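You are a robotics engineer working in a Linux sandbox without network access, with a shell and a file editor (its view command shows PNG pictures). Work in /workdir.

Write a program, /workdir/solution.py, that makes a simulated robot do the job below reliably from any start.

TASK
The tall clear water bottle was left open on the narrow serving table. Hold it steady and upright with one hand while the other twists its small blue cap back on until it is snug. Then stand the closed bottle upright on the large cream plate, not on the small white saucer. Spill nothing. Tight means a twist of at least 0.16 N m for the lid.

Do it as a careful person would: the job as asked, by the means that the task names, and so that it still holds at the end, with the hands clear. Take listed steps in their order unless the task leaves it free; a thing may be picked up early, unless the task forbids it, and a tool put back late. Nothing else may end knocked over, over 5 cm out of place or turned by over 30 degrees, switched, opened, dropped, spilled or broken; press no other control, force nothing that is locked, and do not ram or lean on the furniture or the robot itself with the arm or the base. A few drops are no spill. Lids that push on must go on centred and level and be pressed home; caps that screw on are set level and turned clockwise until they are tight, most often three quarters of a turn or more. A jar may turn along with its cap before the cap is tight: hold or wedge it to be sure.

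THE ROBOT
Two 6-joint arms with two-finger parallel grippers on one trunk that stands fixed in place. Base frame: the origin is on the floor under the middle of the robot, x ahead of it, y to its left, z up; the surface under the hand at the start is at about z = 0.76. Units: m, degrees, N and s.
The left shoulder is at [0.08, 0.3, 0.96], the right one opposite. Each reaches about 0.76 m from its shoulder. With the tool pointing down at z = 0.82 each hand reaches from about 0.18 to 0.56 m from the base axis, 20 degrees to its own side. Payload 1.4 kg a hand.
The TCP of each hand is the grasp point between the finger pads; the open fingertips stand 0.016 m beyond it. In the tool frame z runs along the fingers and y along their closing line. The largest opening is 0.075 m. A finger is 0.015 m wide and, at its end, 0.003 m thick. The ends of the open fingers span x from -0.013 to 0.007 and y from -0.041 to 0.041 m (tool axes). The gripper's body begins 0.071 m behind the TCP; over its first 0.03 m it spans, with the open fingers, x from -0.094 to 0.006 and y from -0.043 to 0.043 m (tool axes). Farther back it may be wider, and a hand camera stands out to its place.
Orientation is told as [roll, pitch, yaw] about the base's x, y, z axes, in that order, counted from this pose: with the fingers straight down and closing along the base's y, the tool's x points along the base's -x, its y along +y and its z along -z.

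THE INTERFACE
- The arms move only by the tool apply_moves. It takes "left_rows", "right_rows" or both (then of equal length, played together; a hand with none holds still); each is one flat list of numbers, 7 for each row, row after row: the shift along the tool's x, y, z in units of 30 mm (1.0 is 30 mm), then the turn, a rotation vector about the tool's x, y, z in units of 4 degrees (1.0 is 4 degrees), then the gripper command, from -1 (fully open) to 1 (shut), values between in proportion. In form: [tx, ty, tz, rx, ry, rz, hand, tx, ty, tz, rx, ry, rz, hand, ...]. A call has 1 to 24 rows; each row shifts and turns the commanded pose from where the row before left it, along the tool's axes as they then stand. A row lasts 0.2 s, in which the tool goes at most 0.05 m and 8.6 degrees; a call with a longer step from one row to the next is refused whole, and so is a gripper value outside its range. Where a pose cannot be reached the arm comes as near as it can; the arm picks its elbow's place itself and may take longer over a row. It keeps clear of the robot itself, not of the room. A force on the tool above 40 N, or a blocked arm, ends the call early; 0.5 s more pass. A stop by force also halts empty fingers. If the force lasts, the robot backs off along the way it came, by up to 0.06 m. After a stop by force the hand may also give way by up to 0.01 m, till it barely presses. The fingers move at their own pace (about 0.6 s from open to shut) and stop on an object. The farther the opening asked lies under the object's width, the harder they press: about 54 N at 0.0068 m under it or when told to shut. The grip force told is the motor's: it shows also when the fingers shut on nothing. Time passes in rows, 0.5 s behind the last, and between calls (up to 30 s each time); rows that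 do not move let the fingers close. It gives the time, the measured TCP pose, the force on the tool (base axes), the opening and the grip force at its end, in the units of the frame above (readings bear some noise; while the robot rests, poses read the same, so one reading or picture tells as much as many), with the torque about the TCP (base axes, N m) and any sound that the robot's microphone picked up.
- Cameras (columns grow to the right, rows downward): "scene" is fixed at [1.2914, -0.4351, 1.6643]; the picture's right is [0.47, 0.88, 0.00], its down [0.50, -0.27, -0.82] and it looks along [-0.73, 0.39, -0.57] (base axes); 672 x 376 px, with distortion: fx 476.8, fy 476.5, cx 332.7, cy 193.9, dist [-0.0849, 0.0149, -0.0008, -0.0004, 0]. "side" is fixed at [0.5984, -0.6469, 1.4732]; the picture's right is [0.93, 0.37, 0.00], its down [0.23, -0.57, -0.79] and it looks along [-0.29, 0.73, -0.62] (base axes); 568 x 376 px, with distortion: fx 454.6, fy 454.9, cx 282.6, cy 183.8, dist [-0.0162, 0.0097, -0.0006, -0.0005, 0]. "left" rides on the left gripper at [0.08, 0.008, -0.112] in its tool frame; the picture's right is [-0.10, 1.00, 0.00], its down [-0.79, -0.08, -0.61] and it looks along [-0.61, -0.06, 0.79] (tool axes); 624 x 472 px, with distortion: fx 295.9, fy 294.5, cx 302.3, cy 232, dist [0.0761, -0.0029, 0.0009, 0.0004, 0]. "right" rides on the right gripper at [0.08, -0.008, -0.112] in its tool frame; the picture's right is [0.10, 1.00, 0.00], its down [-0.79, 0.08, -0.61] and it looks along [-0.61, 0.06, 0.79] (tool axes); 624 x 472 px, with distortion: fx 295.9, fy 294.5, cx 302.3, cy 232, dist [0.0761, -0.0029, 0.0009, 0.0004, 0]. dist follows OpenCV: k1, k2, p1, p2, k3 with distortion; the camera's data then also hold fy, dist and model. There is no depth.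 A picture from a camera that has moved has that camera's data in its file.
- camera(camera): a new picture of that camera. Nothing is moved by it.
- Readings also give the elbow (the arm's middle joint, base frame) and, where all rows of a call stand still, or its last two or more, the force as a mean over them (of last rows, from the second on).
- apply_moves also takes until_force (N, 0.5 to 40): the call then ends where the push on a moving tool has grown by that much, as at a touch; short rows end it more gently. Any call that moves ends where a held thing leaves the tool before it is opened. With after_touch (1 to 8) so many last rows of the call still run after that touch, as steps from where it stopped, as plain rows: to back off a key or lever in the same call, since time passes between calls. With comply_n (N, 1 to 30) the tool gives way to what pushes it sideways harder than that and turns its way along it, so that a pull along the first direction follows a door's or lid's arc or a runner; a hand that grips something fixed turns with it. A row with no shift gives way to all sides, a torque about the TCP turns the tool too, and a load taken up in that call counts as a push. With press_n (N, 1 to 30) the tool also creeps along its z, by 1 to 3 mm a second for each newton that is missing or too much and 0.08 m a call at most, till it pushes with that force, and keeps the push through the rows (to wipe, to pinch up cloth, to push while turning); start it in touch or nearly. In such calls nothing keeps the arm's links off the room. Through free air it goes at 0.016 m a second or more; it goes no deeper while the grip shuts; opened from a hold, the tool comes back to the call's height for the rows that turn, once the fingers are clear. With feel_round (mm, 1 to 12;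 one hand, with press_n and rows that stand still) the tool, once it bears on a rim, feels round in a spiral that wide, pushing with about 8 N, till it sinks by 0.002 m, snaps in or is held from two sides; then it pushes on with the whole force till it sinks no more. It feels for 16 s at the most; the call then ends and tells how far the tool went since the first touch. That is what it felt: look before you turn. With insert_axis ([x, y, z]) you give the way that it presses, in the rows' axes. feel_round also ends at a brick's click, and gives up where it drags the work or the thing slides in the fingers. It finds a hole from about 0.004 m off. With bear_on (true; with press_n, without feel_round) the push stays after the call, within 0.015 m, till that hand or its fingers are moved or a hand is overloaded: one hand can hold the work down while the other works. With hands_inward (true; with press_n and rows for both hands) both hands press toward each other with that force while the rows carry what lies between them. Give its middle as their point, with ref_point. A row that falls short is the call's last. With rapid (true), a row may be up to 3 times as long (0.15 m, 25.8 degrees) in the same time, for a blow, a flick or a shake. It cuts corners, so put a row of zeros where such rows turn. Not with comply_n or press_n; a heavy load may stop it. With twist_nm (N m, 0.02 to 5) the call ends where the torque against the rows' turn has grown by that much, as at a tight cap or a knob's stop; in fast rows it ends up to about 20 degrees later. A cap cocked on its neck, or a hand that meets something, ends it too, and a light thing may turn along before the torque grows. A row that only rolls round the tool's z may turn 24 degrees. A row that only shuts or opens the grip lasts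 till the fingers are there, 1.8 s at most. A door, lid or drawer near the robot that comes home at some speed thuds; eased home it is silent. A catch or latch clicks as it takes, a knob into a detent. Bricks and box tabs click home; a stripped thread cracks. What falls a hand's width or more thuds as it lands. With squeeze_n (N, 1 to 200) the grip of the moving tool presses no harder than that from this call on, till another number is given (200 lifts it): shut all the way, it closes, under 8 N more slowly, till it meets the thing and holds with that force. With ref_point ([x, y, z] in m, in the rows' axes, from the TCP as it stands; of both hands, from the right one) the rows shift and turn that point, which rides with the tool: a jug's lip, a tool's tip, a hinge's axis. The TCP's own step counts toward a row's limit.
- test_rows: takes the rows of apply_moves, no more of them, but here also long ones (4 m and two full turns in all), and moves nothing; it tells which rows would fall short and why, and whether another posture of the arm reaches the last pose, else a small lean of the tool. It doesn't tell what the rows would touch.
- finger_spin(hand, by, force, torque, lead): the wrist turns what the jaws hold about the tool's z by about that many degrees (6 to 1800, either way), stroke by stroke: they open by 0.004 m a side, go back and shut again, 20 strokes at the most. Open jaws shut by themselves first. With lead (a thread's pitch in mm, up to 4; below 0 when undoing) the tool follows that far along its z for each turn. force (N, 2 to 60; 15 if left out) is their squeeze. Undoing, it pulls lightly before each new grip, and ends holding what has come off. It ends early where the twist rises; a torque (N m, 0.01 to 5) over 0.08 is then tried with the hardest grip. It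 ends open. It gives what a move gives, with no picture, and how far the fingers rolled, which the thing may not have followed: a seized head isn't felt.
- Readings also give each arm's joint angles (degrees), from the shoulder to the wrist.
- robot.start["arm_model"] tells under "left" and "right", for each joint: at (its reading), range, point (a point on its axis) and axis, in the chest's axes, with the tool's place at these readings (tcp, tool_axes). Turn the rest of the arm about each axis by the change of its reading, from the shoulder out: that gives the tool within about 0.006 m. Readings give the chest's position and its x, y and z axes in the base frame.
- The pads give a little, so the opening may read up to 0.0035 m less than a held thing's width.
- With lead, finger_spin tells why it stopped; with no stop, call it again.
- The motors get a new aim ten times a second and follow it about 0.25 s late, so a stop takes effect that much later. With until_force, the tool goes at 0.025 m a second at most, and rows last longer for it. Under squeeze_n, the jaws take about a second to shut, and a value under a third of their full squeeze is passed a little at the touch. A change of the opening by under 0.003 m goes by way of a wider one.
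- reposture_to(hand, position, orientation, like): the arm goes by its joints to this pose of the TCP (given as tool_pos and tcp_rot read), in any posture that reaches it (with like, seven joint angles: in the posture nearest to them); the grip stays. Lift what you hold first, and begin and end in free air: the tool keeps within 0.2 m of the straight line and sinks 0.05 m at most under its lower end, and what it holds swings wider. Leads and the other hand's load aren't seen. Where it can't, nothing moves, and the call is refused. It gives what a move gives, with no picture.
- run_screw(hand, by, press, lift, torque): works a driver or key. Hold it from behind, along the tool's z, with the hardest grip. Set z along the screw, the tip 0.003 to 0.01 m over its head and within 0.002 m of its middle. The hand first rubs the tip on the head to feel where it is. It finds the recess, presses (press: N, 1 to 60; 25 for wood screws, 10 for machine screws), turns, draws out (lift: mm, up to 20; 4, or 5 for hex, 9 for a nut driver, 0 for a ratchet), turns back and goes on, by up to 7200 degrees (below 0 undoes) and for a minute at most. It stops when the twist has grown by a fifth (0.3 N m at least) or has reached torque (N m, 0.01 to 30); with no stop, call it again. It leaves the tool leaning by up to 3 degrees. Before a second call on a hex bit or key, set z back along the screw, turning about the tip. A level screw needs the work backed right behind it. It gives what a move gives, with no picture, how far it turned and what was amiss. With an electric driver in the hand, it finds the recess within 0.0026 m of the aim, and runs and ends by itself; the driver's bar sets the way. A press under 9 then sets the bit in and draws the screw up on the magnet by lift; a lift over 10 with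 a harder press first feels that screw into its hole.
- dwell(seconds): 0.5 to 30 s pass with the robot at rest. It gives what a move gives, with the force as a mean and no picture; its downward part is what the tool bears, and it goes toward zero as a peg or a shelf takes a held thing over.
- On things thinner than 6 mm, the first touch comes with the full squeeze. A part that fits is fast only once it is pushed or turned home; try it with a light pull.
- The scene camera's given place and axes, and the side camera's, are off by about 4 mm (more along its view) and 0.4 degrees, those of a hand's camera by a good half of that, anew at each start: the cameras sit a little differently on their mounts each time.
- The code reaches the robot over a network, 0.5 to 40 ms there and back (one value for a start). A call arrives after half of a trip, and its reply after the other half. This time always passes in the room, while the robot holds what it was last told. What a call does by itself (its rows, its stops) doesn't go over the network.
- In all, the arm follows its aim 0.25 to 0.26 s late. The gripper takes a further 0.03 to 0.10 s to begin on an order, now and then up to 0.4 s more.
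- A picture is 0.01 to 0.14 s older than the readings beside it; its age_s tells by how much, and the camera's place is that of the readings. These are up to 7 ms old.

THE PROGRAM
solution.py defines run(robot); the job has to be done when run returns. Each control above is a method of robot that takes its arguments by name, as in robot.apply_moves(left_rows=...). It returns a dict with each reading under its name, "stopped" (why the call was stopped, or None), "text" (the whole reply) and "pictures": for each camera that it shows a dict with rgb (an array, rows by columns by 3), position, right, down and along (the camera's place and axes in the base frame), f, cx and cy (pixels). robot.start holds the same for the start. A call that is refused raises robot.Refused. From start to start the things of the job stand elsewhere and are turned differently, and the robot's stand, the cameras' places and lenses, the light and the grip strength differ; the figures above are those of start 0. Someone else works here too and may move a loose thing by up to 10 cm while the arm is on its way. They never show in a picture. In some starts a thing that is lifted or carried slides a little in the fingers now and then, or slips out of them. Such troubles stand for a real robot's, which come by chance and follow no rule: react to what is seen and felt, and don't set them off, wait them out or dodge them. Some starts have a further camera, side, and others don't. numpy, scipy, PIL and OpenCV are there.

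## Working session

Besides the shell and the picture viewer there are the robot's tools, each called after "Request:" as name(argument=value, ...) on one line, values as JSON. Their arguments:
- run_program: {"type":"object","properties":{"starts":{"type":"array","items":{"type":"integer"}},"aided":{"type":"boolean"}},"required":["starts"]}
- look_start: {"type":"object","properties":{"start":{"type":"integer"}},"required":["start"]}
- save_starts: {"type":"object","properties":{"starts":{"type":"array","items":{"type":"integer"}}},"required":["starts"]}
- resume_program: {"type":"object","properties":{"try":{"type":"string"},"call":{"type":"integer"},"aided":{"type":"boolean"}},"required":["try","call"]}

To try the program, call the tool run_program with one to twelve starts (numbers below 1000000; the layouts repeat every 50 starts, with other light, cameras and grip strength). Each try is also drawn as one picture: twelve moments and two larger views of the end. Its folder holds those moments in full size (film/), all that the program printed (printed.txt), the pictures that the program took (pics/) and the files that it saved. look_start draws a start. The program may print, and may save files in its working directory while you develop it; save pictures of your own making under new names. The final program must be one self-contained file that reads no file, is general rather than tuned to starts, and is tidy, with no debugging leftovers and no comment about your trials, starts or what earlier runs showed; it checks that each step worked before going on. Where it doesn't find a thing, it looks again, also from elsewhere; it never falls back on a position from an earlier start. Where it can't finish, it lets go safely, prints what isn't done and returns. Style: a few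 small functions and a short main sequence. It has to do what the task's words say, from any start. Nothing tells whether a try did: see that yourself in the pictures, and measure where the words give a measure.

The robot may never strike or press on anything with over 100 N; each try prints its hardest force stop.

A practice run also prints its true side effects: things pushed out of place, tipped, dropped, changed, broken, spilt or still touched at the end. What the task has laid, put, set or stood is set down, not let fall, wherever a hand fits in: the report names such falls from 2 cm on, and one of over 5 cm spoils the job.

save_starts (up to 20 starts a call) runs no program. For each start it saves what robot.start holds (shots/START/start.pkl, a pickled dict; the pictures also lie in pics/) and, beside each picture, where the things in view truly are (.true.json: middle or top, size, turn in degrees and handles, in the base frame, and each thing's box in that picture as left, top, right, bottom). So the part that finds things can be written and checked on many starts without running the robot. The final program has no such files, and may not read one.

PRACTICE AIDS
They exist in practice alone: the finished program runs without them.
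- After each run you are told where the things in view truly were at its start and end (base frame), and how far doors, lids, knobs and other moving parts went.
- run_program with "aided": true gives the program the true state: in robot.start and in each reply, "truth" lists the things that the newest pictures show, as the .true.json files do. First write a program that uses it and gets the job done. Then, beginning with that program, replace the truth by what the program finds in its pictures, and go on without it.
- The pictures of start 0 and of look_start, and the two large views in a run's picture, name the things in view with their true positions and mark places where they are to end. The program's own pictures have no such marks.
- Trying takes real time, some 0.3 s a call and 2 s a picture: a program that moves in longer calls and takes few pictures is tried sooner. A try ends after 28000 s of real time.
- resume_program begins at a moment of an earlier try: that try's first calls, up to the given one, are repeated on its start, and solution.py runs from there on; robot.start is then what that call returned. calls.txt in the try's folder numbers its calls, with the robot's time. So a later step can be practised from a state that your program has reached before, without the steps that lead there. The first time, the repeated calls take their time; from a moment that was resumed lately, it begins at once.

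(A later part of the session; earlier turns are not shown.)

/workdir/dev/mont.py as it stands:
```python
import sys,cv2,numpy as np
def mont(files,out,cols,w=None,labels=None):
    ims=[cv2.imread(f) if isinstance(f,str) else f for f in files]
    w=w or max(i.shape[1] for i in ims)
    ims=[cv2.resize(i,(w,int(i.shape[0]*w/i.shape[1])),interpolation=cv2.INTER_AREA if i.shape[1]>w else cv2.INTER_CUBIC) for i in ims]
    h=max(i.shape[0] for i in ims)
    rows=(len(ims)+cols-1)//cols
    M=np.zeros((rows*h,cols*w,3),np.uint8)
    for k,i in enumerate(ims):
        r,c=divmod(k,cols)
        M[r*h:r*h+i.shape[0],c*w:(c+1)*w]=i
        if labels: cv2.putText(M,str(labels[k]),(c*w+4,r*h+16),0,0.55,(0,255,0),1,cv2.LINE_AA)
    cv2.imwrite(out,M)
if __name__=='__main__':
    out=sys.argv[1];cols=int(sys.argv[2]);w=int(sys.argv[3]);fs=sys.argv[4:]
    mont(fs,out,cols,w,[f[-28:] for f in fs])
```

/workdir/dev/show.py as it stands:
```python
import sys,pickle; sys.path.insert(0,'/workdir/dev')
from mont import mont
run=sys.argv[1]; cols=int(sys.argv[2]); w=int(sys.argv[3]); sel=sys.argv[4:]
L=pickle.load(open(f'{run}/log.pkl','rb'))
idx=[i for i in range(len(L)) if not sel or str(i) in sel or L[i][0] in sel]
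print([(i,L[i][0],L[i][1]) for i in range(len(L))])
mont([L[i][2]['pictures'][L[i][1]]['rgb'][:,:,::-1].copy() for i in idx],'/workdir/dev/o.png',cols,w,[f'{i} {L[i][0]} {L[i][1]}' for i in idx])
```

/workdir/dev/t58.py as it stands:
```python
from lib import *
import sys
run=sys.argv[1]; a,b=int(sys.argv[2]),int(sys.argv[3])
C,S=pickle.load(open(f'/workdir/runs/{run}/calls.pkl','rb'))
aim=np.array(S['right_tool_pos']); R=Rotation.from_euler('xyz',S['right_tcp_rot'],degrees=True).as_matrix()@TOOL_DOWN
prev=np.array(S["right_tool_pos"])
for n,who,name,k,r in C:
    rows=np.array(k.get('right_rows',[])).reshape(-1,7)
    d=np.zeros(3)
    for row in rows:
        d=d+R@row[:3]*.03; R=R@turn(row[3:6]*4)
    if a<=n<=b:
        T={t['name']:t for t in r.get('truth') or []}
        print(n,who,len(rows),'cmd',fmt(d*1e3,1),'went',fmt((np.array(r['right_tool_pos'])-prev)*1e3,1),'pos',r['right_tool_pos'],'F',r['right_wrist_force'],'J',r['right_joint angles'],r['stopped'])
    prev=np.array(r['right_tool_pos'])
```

Request:
run_program(starts=[1101,206,440,442,443,444,445,447,448,478,499,463], aided=true)

```text
start 1101: the program ran to its end; ended at 260 s after 224 calls; force stops 0; side effects: none; picture: runs/060_start1101/film.png
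truly, at the start (base frame, m): water bottle middle [0.442, -0.275, 0.866], turned 6.0 degrees; side plate middle [0.414, 0.141, 0.77], turned 5.0 degrees; lid middle [0.438, -0.34, 0.766], turned -90.0 degrees
truly, at the end (base frame, m): water bottle middle [0.405, 0.142, 0.873], turned 76.0 degrees; side plate middle [0.414, 0.141, 0.77], turned 5.0 degrees; lid middle [0.405, 0.142, 0.976], turned 89.0 degrees
[95 p24] SEATED after 1 want [0.5,0.0] B[407,-181,867]t0 C[407,-180,973]t1y-66
[180 p37] stroke True 10.5 [-0.19,0.14,0.32,0.39,0.39,0.42] 30.5 B[405,-184,867]t0 C[405,-183,970]t1y23
The cap is tight after 275 degrees, with 0.42 N m at the wrist.
[215 p52] end 0.87 [0.500,0.600] [-9,1] B[405,142,873]t0 C[405,142,976]t0y89
[220 p54] check False [-2,-0] [-2,-9] [-9,-8]
[224 p56] time 259.8
Done: the closed bottle stands on the plate.

start 206: the program ran to its end; ended at 264 s after 235 calls; force stops 0; side effects: none; picture: runs/060_start206/film.png
truly, at the start (base frame, m): water bottle middle [0.504, -0.232, 0.866], turned -104.0 degrees; side plate middle [0.603, 0.249, 0.77], turned 142.0 degrees; lid middle [0.63, -0.267, 0.766], turned -90.0 degrees
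truly, at the end (base frame, m): water bottle middle [0.601, 0.248, 0.873], turned -58.0 degrees; side plate middle [0.603, 0.249, 0.77], turned 142.0 degrees; lid middle [0.601, 0.248, 0.976], turned 57.0 degrees
[108 p26] SEATED after 1 want [0.5,0.0] B[496,-130,867]t0 C[495,-130,973]t0y-73
[189 p39] stroke True 54.28 [-0.14,0.19,0.32,0.29,0.34,0.36,0.38,0.56] 30.0 B[496,-131,867]t1 C[496,-132,970]t0y17
The cap is tight after 271 degrees, with 0.56 N m at the wrist.
[226 p55] end 0.88 [2.500,1.900] [-2,-1] B[601,248,873]t0 C[601,248,976]t0y57
[231 p57] check False [-5,3] [-3,1] [-0,-3]
[235 p59] time 263.9
Done: the closed bottle stands on the plate.

start 440: the program ran to its end; ended at 205 s after 170 calls; force stops 0; side effects: none; picture: runs/060_start440/film.png
truly, at the start (base frame, m): water bottle middle [0.343, -0.111, 0.866], turned -53.0 degrees; side plate middle [0.469, 0.213, 0.77], turned 120.0 degrees; lid middle [0.48, -0.263, 0.766], turned -90.0 degrees; cloth napkin middle [0.823, -0.251, 0.768]
truly, at the end (base frame, m): water bottle middle [0.486, 0.22, 0.873], turned 4.0 degrees; side plate middle [0.469, 0.213, 0.77], turned 120.0 degrees; lid middle [0.486, 0.22, 0.976], turned 86.0 degrees
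[87 p21] SEATED after 1 want [0.5,0.0] B[343,-111,867]t0 C[343,-111,973]t0y-61
[126 p28] stroke True 6.2 [-0.16,0.12,0.28,0.43] 30.6 B[340,-113,867]t1 C[338,-114,970]t1y27
The cap is tight after 278 degrees, with 0.43 N m at the wrist.
[161 p43] end 0.88 [2.100,-1.100] [17,7] B[486,220,873]t0 C[486,220,976]t0y86
[166 p45] check False [10,14] [-12,4] [-5,-4]
[170 p47] time 204.5
Done: the closed bottle stands on the plate.

start 442: the program ran to its end; ended at 296 s after 251 calls; force stops 0; side effects: none; picture: runs/060_start442/film.png
truly, at the start (base frame, m): water bottle middle [0.46, -0.292, 0.866], turned -130.0 degrees; side plate middle [0.389, 0.248, 0.77], turned -4.0 degrees; lid middle [0.43, -0.498, 0.766], turned -90.0 degrees
truly, at the end (base frame, m): water bottle middle [0.392, 0.254, 0.873], turned -25.0 degrees; side plate middle [0.389, 0.248, 0.77], turned -3.0 degrees; lid middle [0.392, 0.254, 0.976], turned 142.0 degrees
[134 p32] SEATED after 2 want [1.0,-0.2] B[393,-170,867]t1 C[392,-171,973]t1y-39
[202 p43] stroke True 4.65 [-0.05,0.21,0.34,0.54] 30.9 B[396,-169,867]t3 C[395,-164,971]t3y51
The cap is tight after 276 degrees, with 0.54 N m at the wrist.
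[241 p60] end 0.86 [0.000,2.700] [3,6] B[392,254,873]t0 C[392,254,976]t0y142
[244 p60] RESYNC left [4,-5,9]
[247 p62] check False [2,-8] [-7,-14] [-6,-1]
[251 p64] time 296.0
Done: the closed bottle stands on the plate.

start 443: the program ran to its end; ended at 210 s after 184 calls; force stops 0; side effects: none; picture: runs/060_start443/film.png
truly, at the start (base frame, m): water bottle middle [0.474, -0.208, 0.866], turned -46.0 degrees; side plate middle [0.5, 0.191, 0.77], turned -59.0 degrees; lid middle [0.443, -0.34, 0.766], turned -90.0 degrees; cloth napkin middle [0.823, -0.251, 0.768]
truly, at the end (base frame, m): water bottle middle [0.501, 0.182, 0.873], turned -10.0 degrees; side plate middle [0.5, 0.191, 0.77], turned -59.0 degrees; lid middle [0.501, 0.182, 0.976], turned 55.0 degrees
[91 p21] SEATED after 1 want [0.5,0.0] B[474,-209,867]t0 C[474,-209,973]t0y-71
[138 p29] stroke True 56.34 [-0.12,0.18,0.34,0.38,0.34,0.33,0.48] 30.3 B[474,-209,867]t1 C[474,-207,970]t1y19
The cap is tight after 269 degrees, with 0.48 N m at the wrist.
[175 p45] end 0.92 [-0.300,-2.900] [1,-9] B[501,182,873]t0 C[501,182,976]t0y55
[180 p47] check False [-2,-7] [-3,5] [0,3]
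[184 p49] time 209.8
Done: the closed bottle stands on the plate.

start 444: the program ran to its end; ended at 289 s after 227 calls; force stops 0; side effects: none; picture: runs/060_start444/film.png
truly, at the start (base frame, m): water bottle middle [0.345, -0.586, 0.866], turned -7.0 degrees; side plate middle [0.395, 0.091, 0.77], turned -115.0 degrees; lid middle [0.43, -0.539, 0.766], turned -90.0 degrees
truly, at the end (base frame, m): water bottle middle [0.397, 0.07, 0.873], turned 78.0 degrees; side plate middle [0.395, 0.091, 0.77], turned -115.0 degrees; lid middle [0.397, 0.07, 0.976], turned 57.0 degrees
[66 p24] watch 0.77 10.3 0.0 true 8.0
[150 p43] SEATED after 3 want [0.2,0.0] B[347,-119,867]t0 C[346,-119,973]t0y-20
[191 p50] stroke True 6.11 [-0.08,0.23,0.38,0.47] 30.3 B[347,-119,867]t2 C[346,-116,971]t2y70
The cap is tight after 277 degrees, with 0.47 N m at the wrist.
[218 p61] end 0.89 [-0.600,-3.200] [2,-21] B[397,70,873]t0 C[397,70,976]t0y57
[223 p63] check False [8,-14] [2,13] [-4,6]
[227 p65] time 289.0
Done: the closed bottle stands on the plate.

start 445: the program ran to its end; ended at 248 s after 222 calls; force stops 0; side effects: none; picture: runs/060_start445/film.png
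truly, at the start (base frame, m): water bottle middle [0.392, -0.226, 0.866], turned -20.0 degrees; side plate middle [0.468, 0.324, 0.77], turned 161.0 degrees; lid middle [0.48, -0.244, 0.766], turned -90.0 degrees; cloth napkin middle [0.823, -0.301, 0.768]
truly, at the end (base frame, m): water bottle middle [0.476, 0.319, 0.873], turned 69.0 degrees; side plate middle [0.468, 0.324, 0.77], turned 161.0 degrees; lid middle [0.476, 0.319, 0.976], turned 104.0 degrees
[103 p24] SEATED after 1 want [0.5,0.0] B[400,-117,867]t0 C[400,-117,973]t0y-69
[172 p35] stroke True 3.21 [-0.02,0.20,0.35,0.58] 30.3 B[399,-118,867]t1 C[398,-119,970]t1y20
The cap is tight after 281 degrees, with 0.58 N m at the wrist.
[213 p53] end 0.91 [0.500,-0.200] [8,-5] B[476,319,873]t0 C[476,319,976]t0y104
[218 p55] check False [-0,-6] [-7,-5] [1,-4]
[222 p57] time 247.7
Done: the closed bottle stands on the plate.

start 447: the program ran to its end; ended at 241 s after 210 calls; force stops 0; side effects: none; picture: runs/060_start447/film.png
truly, at the start (base frame, m): water bottle middle [0.453, -0.025, 0.866], turned 49.0 degrees; side plate middle [0.457, 0.233, 0.77], turned -46.0 degrees; lid middle [0.48, -0.254, 0.766], turned -90.0 degrees; cloth napkin middle [0.823, -0.251, 0.768]
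truly, at the end (base frame, m): water bottle middle [0.443, 0.227, 0.873], turned 109.0 degrees; side plate middle [0.457, 0.233, 0.77], turned -46.0 degrees; lid middle [0.443, 0.227, 0.976], turned 86.0 degrees
[105 p27] SEATED after 4 want [0.0,0.2] B[443,-113,867]t0 C[443,-113,973]t0y-70
[167 p38] stroke True 46.48 [-0.09,0.17,0.28,0.35,0.36,0.38,0.47] 30.3 B[443,-113,867]t0 C[443,-112,970]t1y19
The cap is tight after 270 degrees, with 0.47 N m at the wrist.
[201 p53] end 0.88 [2.500,-0.700] [-14,-6] B[443,227,873]t0 C[443,227,976]t0y86
[206 p55] check False [-5,-2] [1,2] [-8,-2]
[210 p57] time 240.6
Done: the closed bottle stands on the plate.

start 448: the program ran to its end; ended at 283 s after 244 calls; force stops 0; side effects: none; picture: runs/060_start448/film.png
truly, at the start (base frame, m): water bottle middle [0.529, -0.364, 0.866], turned -20.0 degrees; side plate middle [0.547, 0.19, 0.77], turned -74.0 degrees; lid middle [0.53, -0.56, 0.766], turned -90.0 degrees
truly, at the end (base frame, m): water bottle middle [0.542, 0.182, 0.873], turned 35.0 degrees; side plate middle [0.547, 0.19, 0.77], turned -74.0 degrees; lid middle [0.542, 0.182, 0.976], turned 64.0 degrees
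[130 p33] SEATED after 1 want [0.5,0.0] B[507,-148,867]t0 C[507,-148,974]t6y-45
[201 p44] stroke True 67.34 [-0.20,0.25,0.41,0.37,0.38,0.38,0.35,0.48] 30.4 B[504,-151,867]t1 C[503,-150,970]t1y34
The cap is tight after 285 degrees, with 0.48 N m at the wrist.
[235 p59] end 0.91 [-1.500,2.200] [-5,-8] B[542,182,873]t0 C[542,182,976]t0y64
[240 p61] check False [-8,-9] [-5,-6] [-2,-5]
[244 p63] time 282.8
Done: the closed bottle stands on the plate.

start 478: the program ran to its end; ended at 344 s after 259 calls; force stops 0; side effects: none; picture: runs/060_start478/film.png
truly, at the start (base frame, m): water bottle middle [0.543, -0.504, 0.866], turned 117.0 degrees; side plate middle [0.457, 0.17, 0.77], turned -24.0 degrees; lid middle [0.48, -0.587, 0.766], turned -90.0 degrees
truly, at the end (base frame, m): water bottle middle [0.455, 0.162, 0.873], turned -168.0 degrees; side plate middle [0.457, 0.17, 0.77], turned -24.0 degrees; lid middle [0.455, 0.162, 0.976], turned 107.0 degrees
[59 p21] watch 0.5 2.5 0.0 true 0.9
[63 p23] watch 0.49 2.5 0.0 true 0.4
Trouble: the bottle has been moved
[174 p52] SEATED after 1 want [0.5,0.0] B[428,-173,867]t0 C[428,-173,973]t0y-28
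[215 p59] stroke True 20.27 [-0.07,0.21,0.33,0.36,0.49] 30.9 B[423,-179,867]t2 C[424,-182,971]t2y58
The cap is tight after 278 degrees, with 0.49 N m at the wrist.
[250 p74] end 0.84 [5.300,-1.500] [-2,-8] B[455,162,873]t0 C[455,162,976]t0y107
[255 p76] check False [-0,-1] [-10,0] [-12,-7]
[259 p78] time 344.2
Done: the closed bottle stands on the plate.

start 499: the program ran to its end; ended at 268 s after 234 calls; force stops 0; side effects: water bottle/cap on the floor; picture: runs/060_start499/film.png
truly, at the start (base frame, m): water bottle middle [0.524, -0.267, 0.866], turned -38.0 degrees; side plate middle [0.569, 0.377, 0.77], turned -44.0 degrees; lid middle [0.63, -0.229, 0.766], turned -90.0 degrees
truly, at the end (base frame, m): water bottle middle [0.545, -0.105, 0.866], turned -41.0 degrees; side plate middle [0.569, 0.377, 0.77], turned -44.0 degrees; lid middle [0.826, -0.256, 0.666], turned -157.0 degrees; cloth napkin middle [0.973, -0.201, 0.768]
[49 p14] TEXT bear ['stopped in row 6 (right hand): the arm was blocked; the comm']
[50 p14] TEXT bear ['stopped in row 11 (right hand): the arm was blocked; the com']
[53 p14] TEXT bear ['stopped in row 5 (right hand): the arm was blocked; the comm']
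[54 p14] SLID 3 61.5 B[529,-146,867]t1 C[630,-229,766]t0y-90
Trouble: the bottle slipped in the hand
[59 p14] RESYNC right [4,1,4]
Trouble: the bottle's neck is not where it should be
Trouble: the bottle's neck is not where it should be
Trouble: the bottle's neck is not where it should be
Trouble: the bottle's neck is not where it should be
Trouble: the bottle's neck is not where it should be
Trouble: the bottle's neck is not where it should be
Trouble: the bottle's neck is not where it should be
Trouble: the bottle's neck is not where it should be
Trouble: the bottle's neck is not where it should be
Trouble: the bottle's neck is not where it should be
Trouble: the bottle's neck is not where it should be
Trouble: the bottle's neck is not where it should be
Trouble: the bottle's neck is not where it should be
Trouble: the bottle's neck is not where it should be
Trouble: the bottle's neck is not where it should be
[232 p49] TEXT put_cap_back ['heard: thud', 'stopped in row 5 (right hand): the held thing left the tool;']
Trouble: stopped in row 5 (right hand): the held thing left the tool; the commanded pose is now the measured one
[234 p51] time 268.1
Not done: standing the bottle on the plate, and tightening its cap.

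start 463: the program ran to its end; ended at 454 s after 378 calls; force stops 0; side effects: none; picture: runs/060_start463/film.png
truly, at the start (base frame, m): water bottle middle [0.29, 0.161, 0.866], turned 62.0 degrees; side plate middle [0.041, 0.595, 0.77], turned -178.0 degrees; lid middle [0.52, 0.088, 0.766], turned -45.0 degrees; cloth napkin middle [0.724, 0.369, 0.768]; paper tissue middle [0.498, 0.655, 0.763]
truly, at the end (base frame, m): water bottle middle [0.04, 0.593, 0.873], turned -123.0 degrees; side plate middle [0.041, 0.595, 0.77], turned -178.0 degrees; lid middle [0.041, 0.593, 0.976], turned -93.0 degrees
[44 p12] SLID 49 61.5 B[288,152,867]t2 C[520,88,766]t0y-45
Trouble: the bottle slipped in the hand
Trouble: the cap is not seen on the mouth
[203 p48] SEATED after 1 want [0.5,0.0] B[412,161,867]t1 C[413,162,973]t1y-28
[285 p63] stroke True 35.79 [-0.21,0.25,0.31,0.32,0.43] 30.2 B[412,160,867]t2 C[414,156,971]t2y66
The cap is tight after 271 degrees, with 0.43 N m at the wrist.
[294 p65] SLID 54 59.1 B[410,174,868]t6 C[413,185,971]t6y76
Trouble: the bottle slipped in the hand
[368 p94] end 0.85 [0.900,0.000] [-1,-2] B[40,593,873]t0 C[41,593,976]t0y-93
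[374 p96] check False [-2,-4] [-2,-2] [-1,-0]
[378 p98] time 454.1
Done: the closed bottle stands on the plate.
```

```bash
cd /workdir/dev; sed -n 1,62p ../runs/060_start499/notes.txt | cut -c1-180; echo ...; tail -8 ../runs/060_start499/notes.txt | cut -c1-200; python t58.py 060_start499 222 234 | cut -c1-260; python show.py ../runs/060_start499 4 460 26 29 30 31 32 33 48 49 | cut -c1-1500
```

```text
[20 p6] survey [3,-3] [4,4] [1,11]
[25 p9] hover right [-6,22,0] B[524,-267,866]t0 C[630,-229,766]t0y-90
[30 p10] first 0.83 [-1,4,52] [-6.600,-0.200] B[524,-267,866]t0 C[630,-229,766]t0y-90
[34 p11] close 0.84 [-9,7,48] [-5.300,-1.000] B[524,-267,866]t0 C[630,-229,766]t0y-90
[38 p12] close 0.86 [-3,7,46] [-6.900,-0.500] B[524,-267,866]t0 C[630,-229,766]t0y-90
[43 p12] before B[524,-267,866]t0 C[630,-229,766]t0y-90
[44 p12] grip 61.3 [512,-264,897] B[524,-267,867]t0 C[630,-229,766]t0y-90
[45 p12] carry 0 4.4 [2,0,-7] lag [10,1,38] 61.3 B[525,-267,881]t1 C[630,-229,766]t0y-90
[46 p13] watch 0.63 6.9 0.0 true 3.2
[47 p13] carry 0.2 4.49 [1,-1,1] lag [11,3,31] 61.3 B[530,-236,889]t0 C[630,-229,766]t0y-90
[48 p14] watch 0.64 7.6 0.0 true 3.5
[49 p14] TEXT bear ['stopped in row 6 (right hand): the arm was blocked; the comm']
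[49 p14] carry 0.25 4.25 [-8,-3,-23] lag [0,0,0] 61.7 B[520,-204,868]t5 C[630,-229,766]t0y-90
[50 p14] TEXT bear ['stopped in row 11 (right hand): the arm was blocked; the com']
[50 p14] carry 0.33 4.25 [-1,0,-11] lag [0,0,0] 61.5 B[527,-165,878]t2 C[630,-229,766]t0y-90
[51 p14] carry 0.5 4.25 [11,3,29] lag [-0,1,2] 61.5 B[539,-127,914]t6 C[630,-229,766]t0y-90
[53 p14] TEXT bear ['stopped in row 5 (right hand): the arm was blocked; the comm']
[54 p14] SLID 3 61.5 B[529,-146,867]t1 C[630,-229,766]t0y-90
[56 p14] TROUBLE the bottle slipped in the hand B[531,-146,866]t0 C[630,-229,766]t0y-90
[59 p14] RESYNC right [4,1,4]
[76 p21] survey [-1,13] [11,-2] [1,11]
[81 p24] hover left [-1,-1,0] B[531,-146,866]t0 C[630,-229,766]t0y-90
[86 p25] first 0.85 [-12,-26,35] [-3.900,4.900] B[531,-146,866]t0 C[630,-229,766]t0y-90
[90 p26] close 0.85 [-15,-25,32] [-4.100,5.000] B[531,-146,866]t0 C[630,-229,766]t0y-90
[94 p27] close 0.86 [-16,-22,30] [-2.800,3.500] B[531,-146,866]t0 C[630,-229,766]t0y-90
[100 p27] before B[537,-149,867]t0 C[630,-229,766]t0y-90
[101 p27] grip 63.4 [511,-149,884] B[535,-153,867]t3 C[630,-229,766]t0y-90
[102 p27] carry 0 4.4 [-5,0,-19] lag [14,-9,59] 63.4 B[527,-154,870]t4 C[630,-229,766]t0y-90
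[103 p28] watch 0.74 3.7 0.0 true 2.9
[104 p28] carry 0.5 4.94 [-6,-1,-20] lag [16,-9,64] 63.4 B[535,-133,868]t4 C[630,-229,766]t0y-90
[105 p29] watch 0.78 3.7 0.0 true 3.6
[106 p29] carry 1.0 5.54 [-2,-5,-13] lag [14,-5,61] 63.4 B[548,-113,876]t2 C[630,-229,766]t0y-90
[107 p30] watch 0.8 3.9 0.0 true 2.9
[108 p30] set down [-6,-2,3] -0 63.4 B[545,-109,868]t4 C[630,-229,766]t0y-90
[111 p31] cap 0.97 [19,11,28] [-7.800,-1.500] 66 B[546,-109,868]t4 C[630,-229,766]t0y-90
[111 p31] cap hover 54
[113 p32] cap 0.97 [-14,1,-14] [-6.300,-1.400] 54 B[546,-110,868]t4 C[630,-229,766]t0y-90
[117 p33] cap 0.96 [-3,2,3] [-6.900,-2.000] 54 B[546,-110,868]t4 C[630,-229,766]t0y-90
[122 p34] cap 0.95 [-1,-1,1] [-7.800,-0.000] 54 B[546,-110,868]t4 C[630,-229,766]t0y-90
[127 p34] cap low [-0,-0,1] B[546,-110,868]t4 C[630,-229,766]t0y-90
[128 p34] cap grip 30.4 B[546,-110,868]t4 C[630,-229,767]t0y-90
[133 p35] in hand 0.92 [-5.5,-1.7,0.4] B[546,-110,868]t4 C[515,-122,997]t4y-76
[133 p35] neck_open 0.41 [-30.3,-21.1,19.5]
[133 p35] TROUBLE the bottle's neck is not where it should be B[546,-110,868]t4 C[515,-122,997]t4y-76
[139 p36] in hand 0.92 [-4.7,-1.0,-1.5] B[547,-110,868]t4 C[516,-121,994]t6y-76
[139 p36] neck_open 0.4 [-30.3,-21.1,19.9]
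[139 p36] TROUBLE the bottle's neck is not where it should be B[547,-110,868]t4 C[516,-121,994]t6y-76
[145 p37] in hand 0.93 [-4.6,-0.9,-1.5] B[547,-110,868]t4 C[515,-120,994]t6y-76
[145 p37] neck_open 0.41 [-29.4,-21.1,19.0]
[145 p37] TROUBLE the bottle's neck is not where it should be B[547,-110,868]t4 C[515,-120,994]t6y-76
[151 p38] in hand 0.93 [-4.8,-0.8,-1.3] B[547,-110,868]t4 C[515,-120,995]t6y-76
[151 p38] neck_open 0.4 [-28.5,-20.8,18.4]
[151 p38] TROUBLE the bottle's neck is not where it should be B[547,-110,868]t4 C[515,-120,995]t6y-76
[157 p39] in hand 0.92 [-5.0,-1.0,-1.3] B[547,-110,868]t3 C[516,-120,995]t6y-76
[157 p39] neck_open 0.42 [-29.1,-21.1,19.1]
[157 p39] TROUBLE the bottle's neck is not where it should be B[547,-110,868]t3 C[516,-120,995]t6y-76
[164 p40] in hand 0.93 [-4.5,-0.8,-1.4] B[547,-110,868]t3 C[516,-120,994]t5y-76
[164 p40] neck_open 0.42 [-29.1,-21.1,18.3]
[164 p40] TROUBLE the bottle's neck is not where it should be B[547,-110,868]t3 C[516,-120,994]t5y-76
[171 p41] in hand 0.9 [-1.4,0.6,-6.5] B[547,-110,868]t3 C[517,-120,988]t7y-76
[171 p41] neck_open 0.44 [-29.6,-20.7,18.7]
[171 p41] TROUBLE the bottle's neck is not where it should be B[547,-110,868]t3 C[517,-120,988]t7y-76
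...
[218 p48] neck_open 0.41 [-29.9,-20.7,19.1]
[218 p48] TROUBLE the bottle's neck is not where it should be B[548,-110,868]t3 C[517,-120,986]t3y-75
[224 p49] in hand 0.9 [-2.0,0.6,-9.1] B[548,-110,868]t3 C[516,-118,986]t4y-75
[224 p49] neck_open 0.4 [-27.3,-21.7,17.8]
[224 p49] TROUBLE the bottle's neck is not where it should be B[548,-110,868]t3 C[516,-118,986]t4y-75
[232 p49] TEXT put_cap_back ['heard: thud', 'stopped in row 5 (right hand): the held thing left the tool;']
[232 p49] TROUBLE stopped in row 5 (right hand): the held thing left the tool; the commanded pose is now the measured one B[545,-105,866]t0 C[817,-255,693]t9y-151
[234 p51] time 268.1
222 put_cap_on 1 cmd [-1.2,0.5,-1.0] went [-1.2,-0.2,1.1] pos [0.5175, -0.1053, 1.0318] F [6.4, 3.0, 3.4] J [23.0, 28.9, 0.0, 60.7, 54.6, 89.9, 0.1] None
223 put_cap_on 1 cmd [0.0,0.7,-1.4] went [0.2,0.2,-2.5] pos [0.5177, -0.1051, 1.0293] F [5.4, 3.1, 2.8] J [23.0, 28.9, 0.0, 61.3, 54.1, 89.9, 0.1] None
225 back_off 4 cmd [-10.0,-2.9,28.1] went [-2.1,-0.9,39.0] pos [0.5156, -0.106, 1.0683] F [-1.0, -0.5, -0.7] J [23.0, 29.4, 0.0, 52.1, 60.8, 89.9, 0.0] None
226 let_go 0 cmd [0.0,0.0,0.0] went [0.0,0.4,-0.1] pos [0.5156, -0.1056, 1.0682] F [-3.7, -2.4, -3.0] J [23.1, 29.4, 0.0, 52.1, 60.8, 89.9, 0.0] None
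227 let_go 0 cmd [0.0,0.0,0.0] went [0.0,0.0,0.0] pos [0.5156, -0.1056, 1.0682] F [-3.8, -1.5, -2.7] J [23.1, 29.5, 0.0, 52.1, 60.8, 89.9, 0.0] None
228 park 0 cmd [0.0,0.0,0.0] went [0.0,0.0,0.0] pos [0.5156, -0.1056, 1.0682] F [-4.1, 0.2, -2.7] J [23.1, 29.5, 0.0, 52.1, 60.8, 89.9, 0.0] None
229 park 0 cmd [0.0,0.0,0.0] went [0.1,-0.1,0.0] pos [0.5157, -0.1057, 1.0682] F [-4.1, -1.5, -2.0] J [23.0, 29.5, 0.0, 52.0, 60.8, 89.9, 0.0] None
230 park 0 cmd [0.0,0.0,0.0] went [0.0,0.1,-0.1] pos [0.5157, -0.1056, 1.0681] F [-3.5, -0.8, -2.1] J [23.1, 29.5, 0.0, 52.0, 60.8, 89.9, 0.0] None
231 put_cap_back 9 cmd [110.3,-113.0,-14.8] went [99.4,-114.8,-45.3] pos [0.6151, -0.2204, 1.0228] F [-9.6, -1.0, -4.1] J [8.1, 46.0, 0.0, 35.8, 59.2, 89.9, 0.2] None
232 put_cap_back 10 cmd [81.1,21.2,-174.9] went [7.4,1.3,-48.1] pos [0.6225, -0.2191, 0.9747] F [2.9, -0.2, 1.1] J [8.1, 46.2, 0.0, 46.2, 50.3, 89.9, 0.3] stopped in row 5 (right hand): the held thing left the tool; the commanded pose is now the measured one
[(0, 'survey', 'scene'), (1, 'survey', 'side'), (2, 'survey', 'right'), (3, 'survey', 'right'), (4, 'survey', 'right'), (5, 'survey', 'left'), (6, 'survey', 'left'), (7, 'take_bottle', 'right'), (8, 'take_bottle', 'scene'), (9, 'take_bottle', 'side'), (10, 'take_bottle', 'right'), (11, 'take_bottle', 'right'), (12, 'take_bottle', 'right'), (13, 'watch_grip', 'right'), (14, 'watch_grip', 'right'), (15, 'survey', 'scene'), (16, 'survey', 'side'), (17, 'survey', 'right'), (18, 'survey', 'right'), (19, 'survey', 'right'), (20, 'survey', 'left'), (21, 'survey', 'left'), (22, 'take_bottle', 'left'), (23, 'take_bottle', 'scene'), (24, 'take_bottle', 'side'), (25, 'take_bottle', 'left'), (26, 'take_bottle', 'left'), (27, 'take_bottle', 'left'), (28, 'watch_grip', 'left'), (29, 'watch_grip',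 'left'), (30, 'watch_grip', 'left'), (31, 'find_cap', 'right'), (32, 'find_cap', 'right'), (33, 'find_cap', 'right'), (34, 'find_cap', 'right'), (35, 'hover', 'right'), (36, 'hover', 'right'), (37, 'hover', 'right'), (38, 'hover', 'right'), (39, 'hover', 'right'), (40, 'hover', 'right'), (41, 'hover', 'right'), (42, 'hover', 'right'), (43, 'hover', 'right'), (44, 'hover', 'right'), (45, 'hover', 'right'), (46, 'hover', 'right'), (47, 'hover', 'right'), (48, 'hover', 'right'), (49, 'hover', 'right'), (50, 'run', 'scene'), (51, 'run', 'side')]
```

View /workdir/dev/o.png

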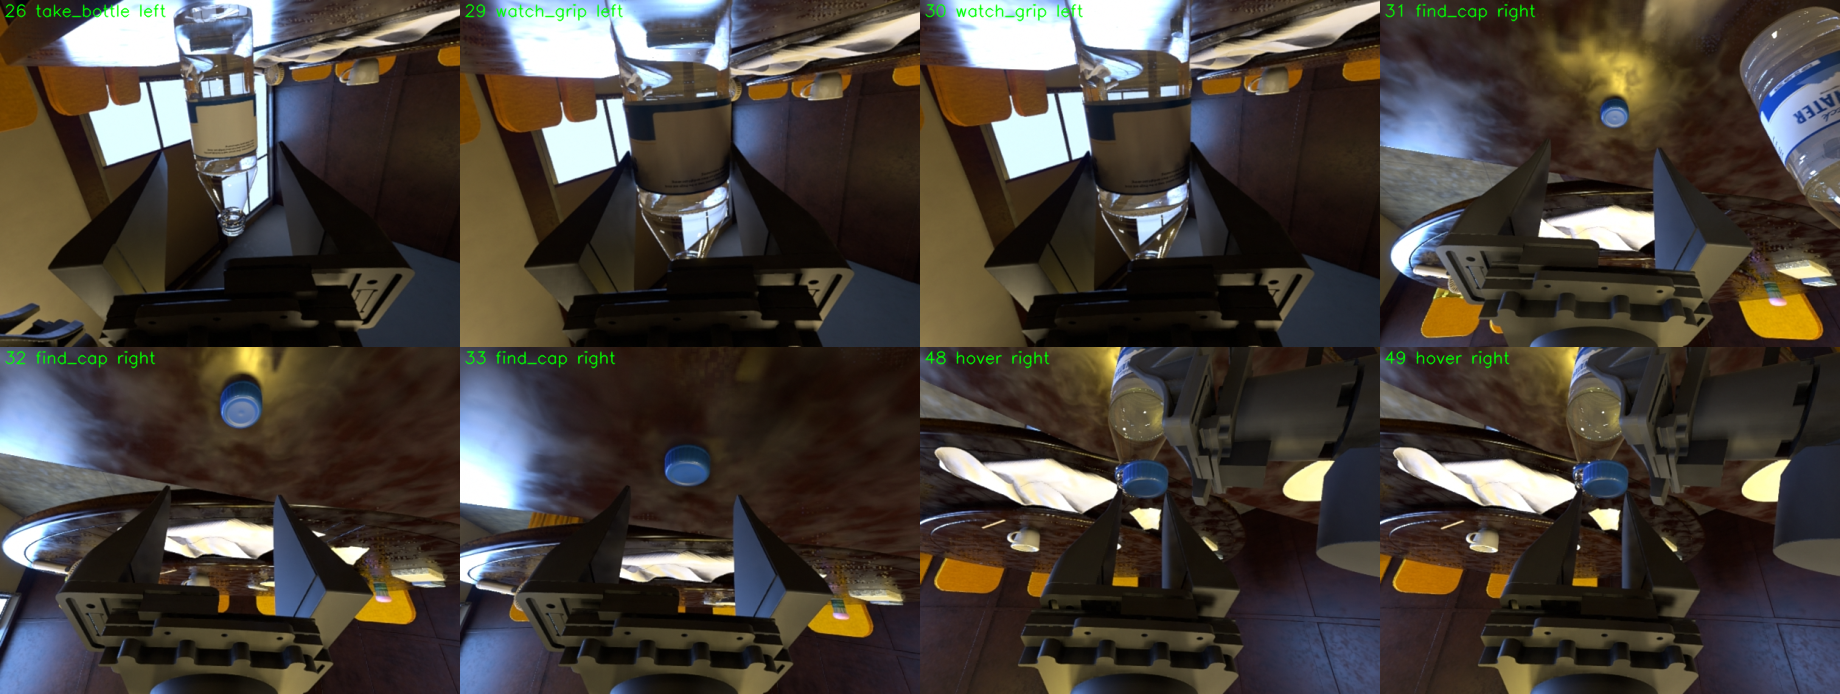

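View /workdir/runs/060_start499/film.png

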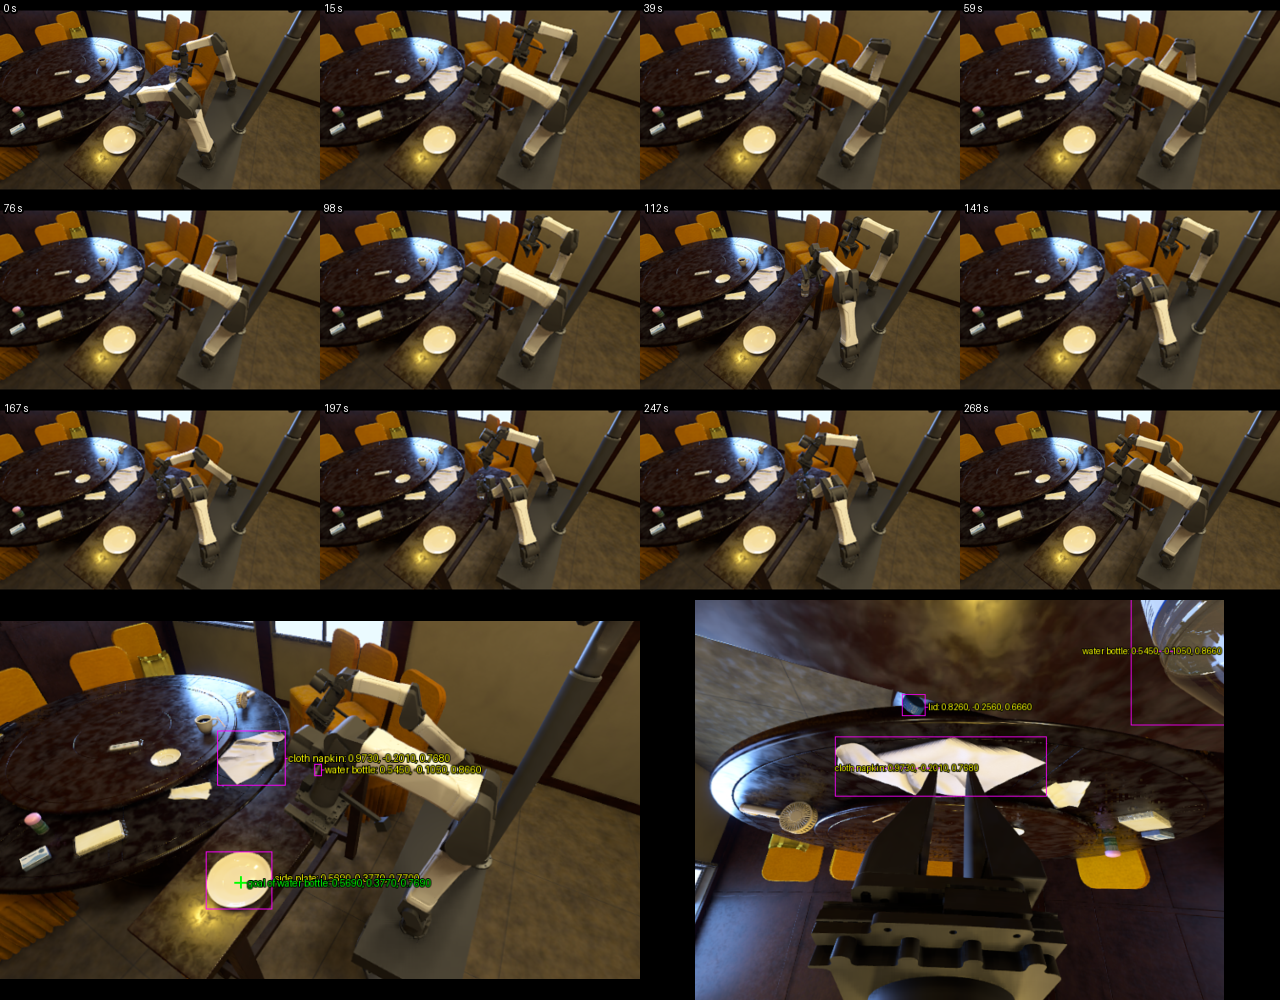

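```bash
cd /workdir/dev; ls; wc -l p0_head.py p1_arm.py p2_see.py p3_job.py; cat p0_head.py p1_arm.py
```

```text
a.txt
b.png
b.txt
bak1
bak2
bak3
bak4
bak5
bak6
base0.py
build.sh
crop.py
dbg.py
e1.py
e10.py
e11.py
e2.py
e3.py
e4.py
e5.py
e6.py
e7.py
e8.py
e9.py
f1.py
final.sh
final_v1.py
geo.py
grid.py
kin.py
lib.py
m1.py
m2.py
mont.py
neck.pkl
neck2_A100.pkl
neck2_S3.pkl
neck_A100.pkl
neck_A25.pkl
neck_A50.pkl
neck_L1.pkl
neck_N0.5.pkl
neck_N1.pkl
neck_S3.pkl
neck_S6.pkl
o.png
o2.png
p0_head.py
p1_arm.py
p2_see.py
p3_job.py
p3_old.py
rect.py
sc0.png
sc1.png
sc2.png
sd0.png
show.py
sight.pkl
t1.py
t10.py
t11.py
t12.py
t13.py
t14.py
t15.py
t16.py
t2.py
t20.py
t21.py
t22.py
t23.py
t24.py
t25.py
t26.py
t27.py
t28.py
t29.py
t3.py
t30.py
t31.py
t32.py
t33.py
t34.py
t35.py
t36.py
t37.py
t38.py
t39.py
t4.py
t40.py
t41.py
t42.py
t43.py
t44.py
t45.py
t46.py
t47.py
t48.py
t49.py
t5.py
t50.py
t51.py
t52.py
t53.py
t54.py
t55.py
t56.py
t57.py
t58.py
t59.py
t6.py
t60.py
t7.py
t8.py
t9.py
v1.py
x_confirm.py
x_force.py
x_hop.py
x_moved.py
x_off.py
x_side.py
x_test.py
x_tight.py
   56 p0_head.py
  131 p1_arm.py
  196 p2_see.py
  588 p3_job.py
  971 total
"""Screw the cap onto the open water bottle, then stand the bottle on the large plate."""
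from functools import lru_cache

import cv2
import numpy as np
from scipy.optimize import least_squares
from scipy.spatial.transform import Rotation

UP = np.array([0.0, 0.0, 1.0])
TOOL_DOWN = np.diag([-1.0, 1.0, -1.0])
TABLE = 0.76
JOINT_STIFFNESS = np.array([80, 80, 80, 10, 10, 10])


class Trouble(Exception):
    """A step that did not work."""


# ---------------------------------------------------------------- geometry

def unit(v):
    return v / (np.linalg.norm(v, axis=-1, keepdims=True) + 1e-12)


def turn(degrees):
    return Rotation.from_rotvec(np.radians(degrees)).as_matrix()


def angles(matrix):
    return np.degrees(Rotation.from_matrix(matrix).as_rotvec())


def facing(yaw, pitch):
    """Tool axes with the fingers heading along yaw and pointing pitch degrees below level."""
    return turn(yaw * UP) @ turn([0, pitch - 90, 0]) @ TOOL_DOWN


def yaw_of(rot):
    return float(np.degrees(np.arctan2(-rot[0, 1], rot[1, 1])))


def pitch_of(rot):
    return float(np.degrees(np.arctan2(-rot[2, 2], -rot[2, 0])))


def heading(yaw):
    return turn(yaw * UP)[:, 0]


def at_height(p, z):
    return np.array([p[0], p[1], z])


def apart(a, b):
    return float(np.hypot(a[0] - b[0], a[1] - b[1]))


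# ---------------------------------------------------------------- moving

class Arm:
    """One arm: keeps track of its commanded pose and commands only what its joints can reach."""

    def __init__(self, robot, name):
        self.robot, self.name, self.grip, self.load = robot, name, -1.0, 0.0
        self.first_height, self.grip_height, self.slips, self.pitch, self.picked_at = 0.0, 0.0, 0, 90, None
        model, chest = robot.start["arm_model"][name], np.array(robot.start["chest position"])
        joints = [i for i, axis in enumerate(model["axis"]) if any(axis)]
        self.zero, limits, points, axes = (np.array(model[key], float)[joints] for key in ("at", "range", "point", "axis"))
        self.limits = np.array([limits[:, 0] + [3, 3, 36, 3, 3, 3], limits[:, 1] - 3])
        self.points, self.axes = points + chest, unit(axes)
        self.tcp_zero = model["tcp"] + chest
        self.rot_zero = Rotation.from_matrix(np.transpose(model["tool_axes"])).as_matrix()
        self.base = at_height(self.points[0], 0)
        self.read(robot.start)
        self.aim, self.aim_rot = self.goal, self.goal_rot = self.pos, self.rot

    def read(self, reply):
        self.pos = np.array(reply[self.name + "_tool_pos"])
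        self.rot = Rotation.from_euler("xyz", reply[self.name + "_tcp_rot"], degrees=True).as_matrix() @ TOOL_DOWN
        self.gap = reply[self.name + "_finger_gap"]
        self.force, self.moment = np.array(reply[self.name + "_wrist_force"]), np.array(reply[self.name + "_moment"])

    def bearing(self, p):
        return float(np.degrees(np.arctan2(p[1] - self.base[1], p[0] - self.base[0])))

    def polar(self, radius, yaw, z):
        return self.base + radius * heading(yaw) + z * UP

    def chain(self, joints):
        """Tool position, tool axes and Jacobian at these joint angles."""
        rot, shift, points, axes = np.eye(3), np.zeros(3), [], []
        for point, axis, step in zip(self.points, self.axes, turn(self.axes * (joints - self.zero)[:, None])):
            points.append(rot @ point + shift)
            axes.append(rot @ axis)
            rot, shift = rot @ step, shift + rot @ (point - step @ point)
        tcp = rot @ self.tcp_zero + shift
        return tcp, rot @ self.rot_zero, np.c_[np.cross(axes, tcp - np.array(points)), axes].T

    def posture(self, pos, rot):
        """The joint angles that come nearest to a pose, and by how much (m) they miss it."""
        weights = np.array([1, 1, 1, 0.3, 0.3, 0.3])

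        def miss(joints):
            reached, reached_rot, _ = self.chain(joints)
            return weights * np.r_[reached - pos, np.radians(angles(reached_rot @ rot.T))]

        swing = self.zero[0] + self.axes[0, 2] * (self.bearing(pos) - self.bearing(self.tcp_zero))
        fit = least_squares(miss, np.clip([swing, 35, 105, 0, 90, 0], *self.limits), bounds=self.limits, max_nfev=30,
                            jac=lambda joints: np.radians(weights[:, None] * self.chain(joints)[2]), gtol=1e-10)
        return fit.x, np.linalg.norm(fit.fun)

    def reaches(self, pos, rot, spare=4):
        joints, miss = self.posture(pos, rot)
        return miss < 0.001 and (np.abs(self.limits - joints) > spare).all()

    def play(self, poses, **options):
        """Command a list of poses, one a row. Returns why the robot stopped early, or None."""
        for first in range(0, len(poses), 24):
            rows, aim, aim_rot = [], self.aim, self.aim_rot
            for pos, rot in poses[first:first + 24]:
                pos, rot, _ = self.chain(self.posture(pos, rot)[0])
                rows += [*(aim_rot.T @ (pos - aim) / 0.03), *(angles(aim_rot.T @ rot) / 4), self.grip]
                aim, aim_rot = pos, rot
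            reply = self.robot.apply_moves(**{self.name + "_rows": [float(v) for v in rows]}, **options)
            self.read(reply)
            if "passed its limit" in reply["text"] and reply[self.name + "_joint angles"][3] < 48:
                self.limits[0, 2] = min(self.limits[0, 2] + 4, 50)  # with the elbow near straight, friction reads as force
            if reply["stopped"] or "out of reach" in reply["text"]:
                self.aim, self.aim_rot = self.pos, self.rot
                return reply["stopped"]
            self.aim, self.aim_rot = aim, aim_rot
        return None

    def arc(self, pos, rot, to_pos, to_rot):
        """The way between two poses round the arm's base: its length, its turn and the pose at a share of it."""
        begin, end = (np.array([apart(p, self.base), self.bearing(p), p[2]]) for p in (pos, to_pos))
        swing = end[1] - begin[1]
        twist = angles(rot.T @ turn(-swing * UP) @ to_rot)
        return (np.linalg.norm((end - begin) * [1, np.radians(max(begin[0], end[0])), 1]),
                np.linalg.norm(rot @ twist + swing * UP),
                lambda share: (self.polar(*(begin + share * (end - begin))), turn(share * swing * UP) @ rot @ turn(share * twist)))

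    def glide(self, pos, rot, speed=0.15, **options):
        """Ease the commanded pose to a new one."""
        length, degrees, along = self.arc(self.aim, self.aim_rot, pos, rot)
        count = int(1 + 1.5 * max(length / speed / 0.2, degrees / 7))
        t = np.arange(1, count + 1) / count
        return self.play([along(share) for share in t * t * (3 - 2 * t)], **options)

    def braced(self, pos, rot, load):
        """What to command so that the soft joints, giving way under a load (N), bring the tool to a pose."""
        jacobian = self.chain(self.posture(pos, rot)[0])[2]
        sag = jacobian @ (jacobian[2] * load / JOINT_STIFFNESS)
        return pos + sag[:3], turn(np.degrees(sag[3:])) @ rot

    def bear(self, poses, load):
        """Go through poses with a load in the hand: pull a little harder than it needs, then leave a part of it to friction."""
        rows = [(self.aim, self.aim_rot)]
        for pos, rot in poses:
            length, _, along = self.arc(*rows[-1], *self.braced(pos, rot, 1.25 * load))
            rows += [along(share) for share in np.linspace(0, 1, int(length / 0.035) + 4)[1:]]
        self.goal, self.goal_rot, self.load = pos, rot, load
        return self.play(rows[1:] + [rows[-1], self.braced(pos, rot, 0.75 * load)])

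    def move(self, pos, rot=None, **options):
        self.goal, self.goal_rot = pos, self.goal_rot if rot is None else rot
        if stop := self.glide(self.goal, self.goal_rot, **options):
            raise Trouble(stop)

    def reach(self, pos, rot=None, **options):
        """Go to a pose in free air and work off what friction has left of the way."""
        self.move(pos, rot, **options)
        for _ in range(3):
            shift, twist = pos - self.pos, angles(self.goal_rot @ self.rot.T)
            if np.linalg.norm(shift) < 0.0012 and np.linalg.norm(twist) < 0.7:
                break
            self.glide(self.aim + 0.8 * shift, turn(0.7 * twist) @ self.aim_rot)
        if np.linalg.norm(pos - self.pos) > 0.012:
            raise Trouble(f"the {self.name} hand did not get to its place")

    def fingers(self, grip, **options):
        self.grip = grip
        self.play([(self.aim, self.aim_rot)], **options)

    def look(self):
        return View(self.robot.camera(camera=self.name)["pictures"][self.name])
```

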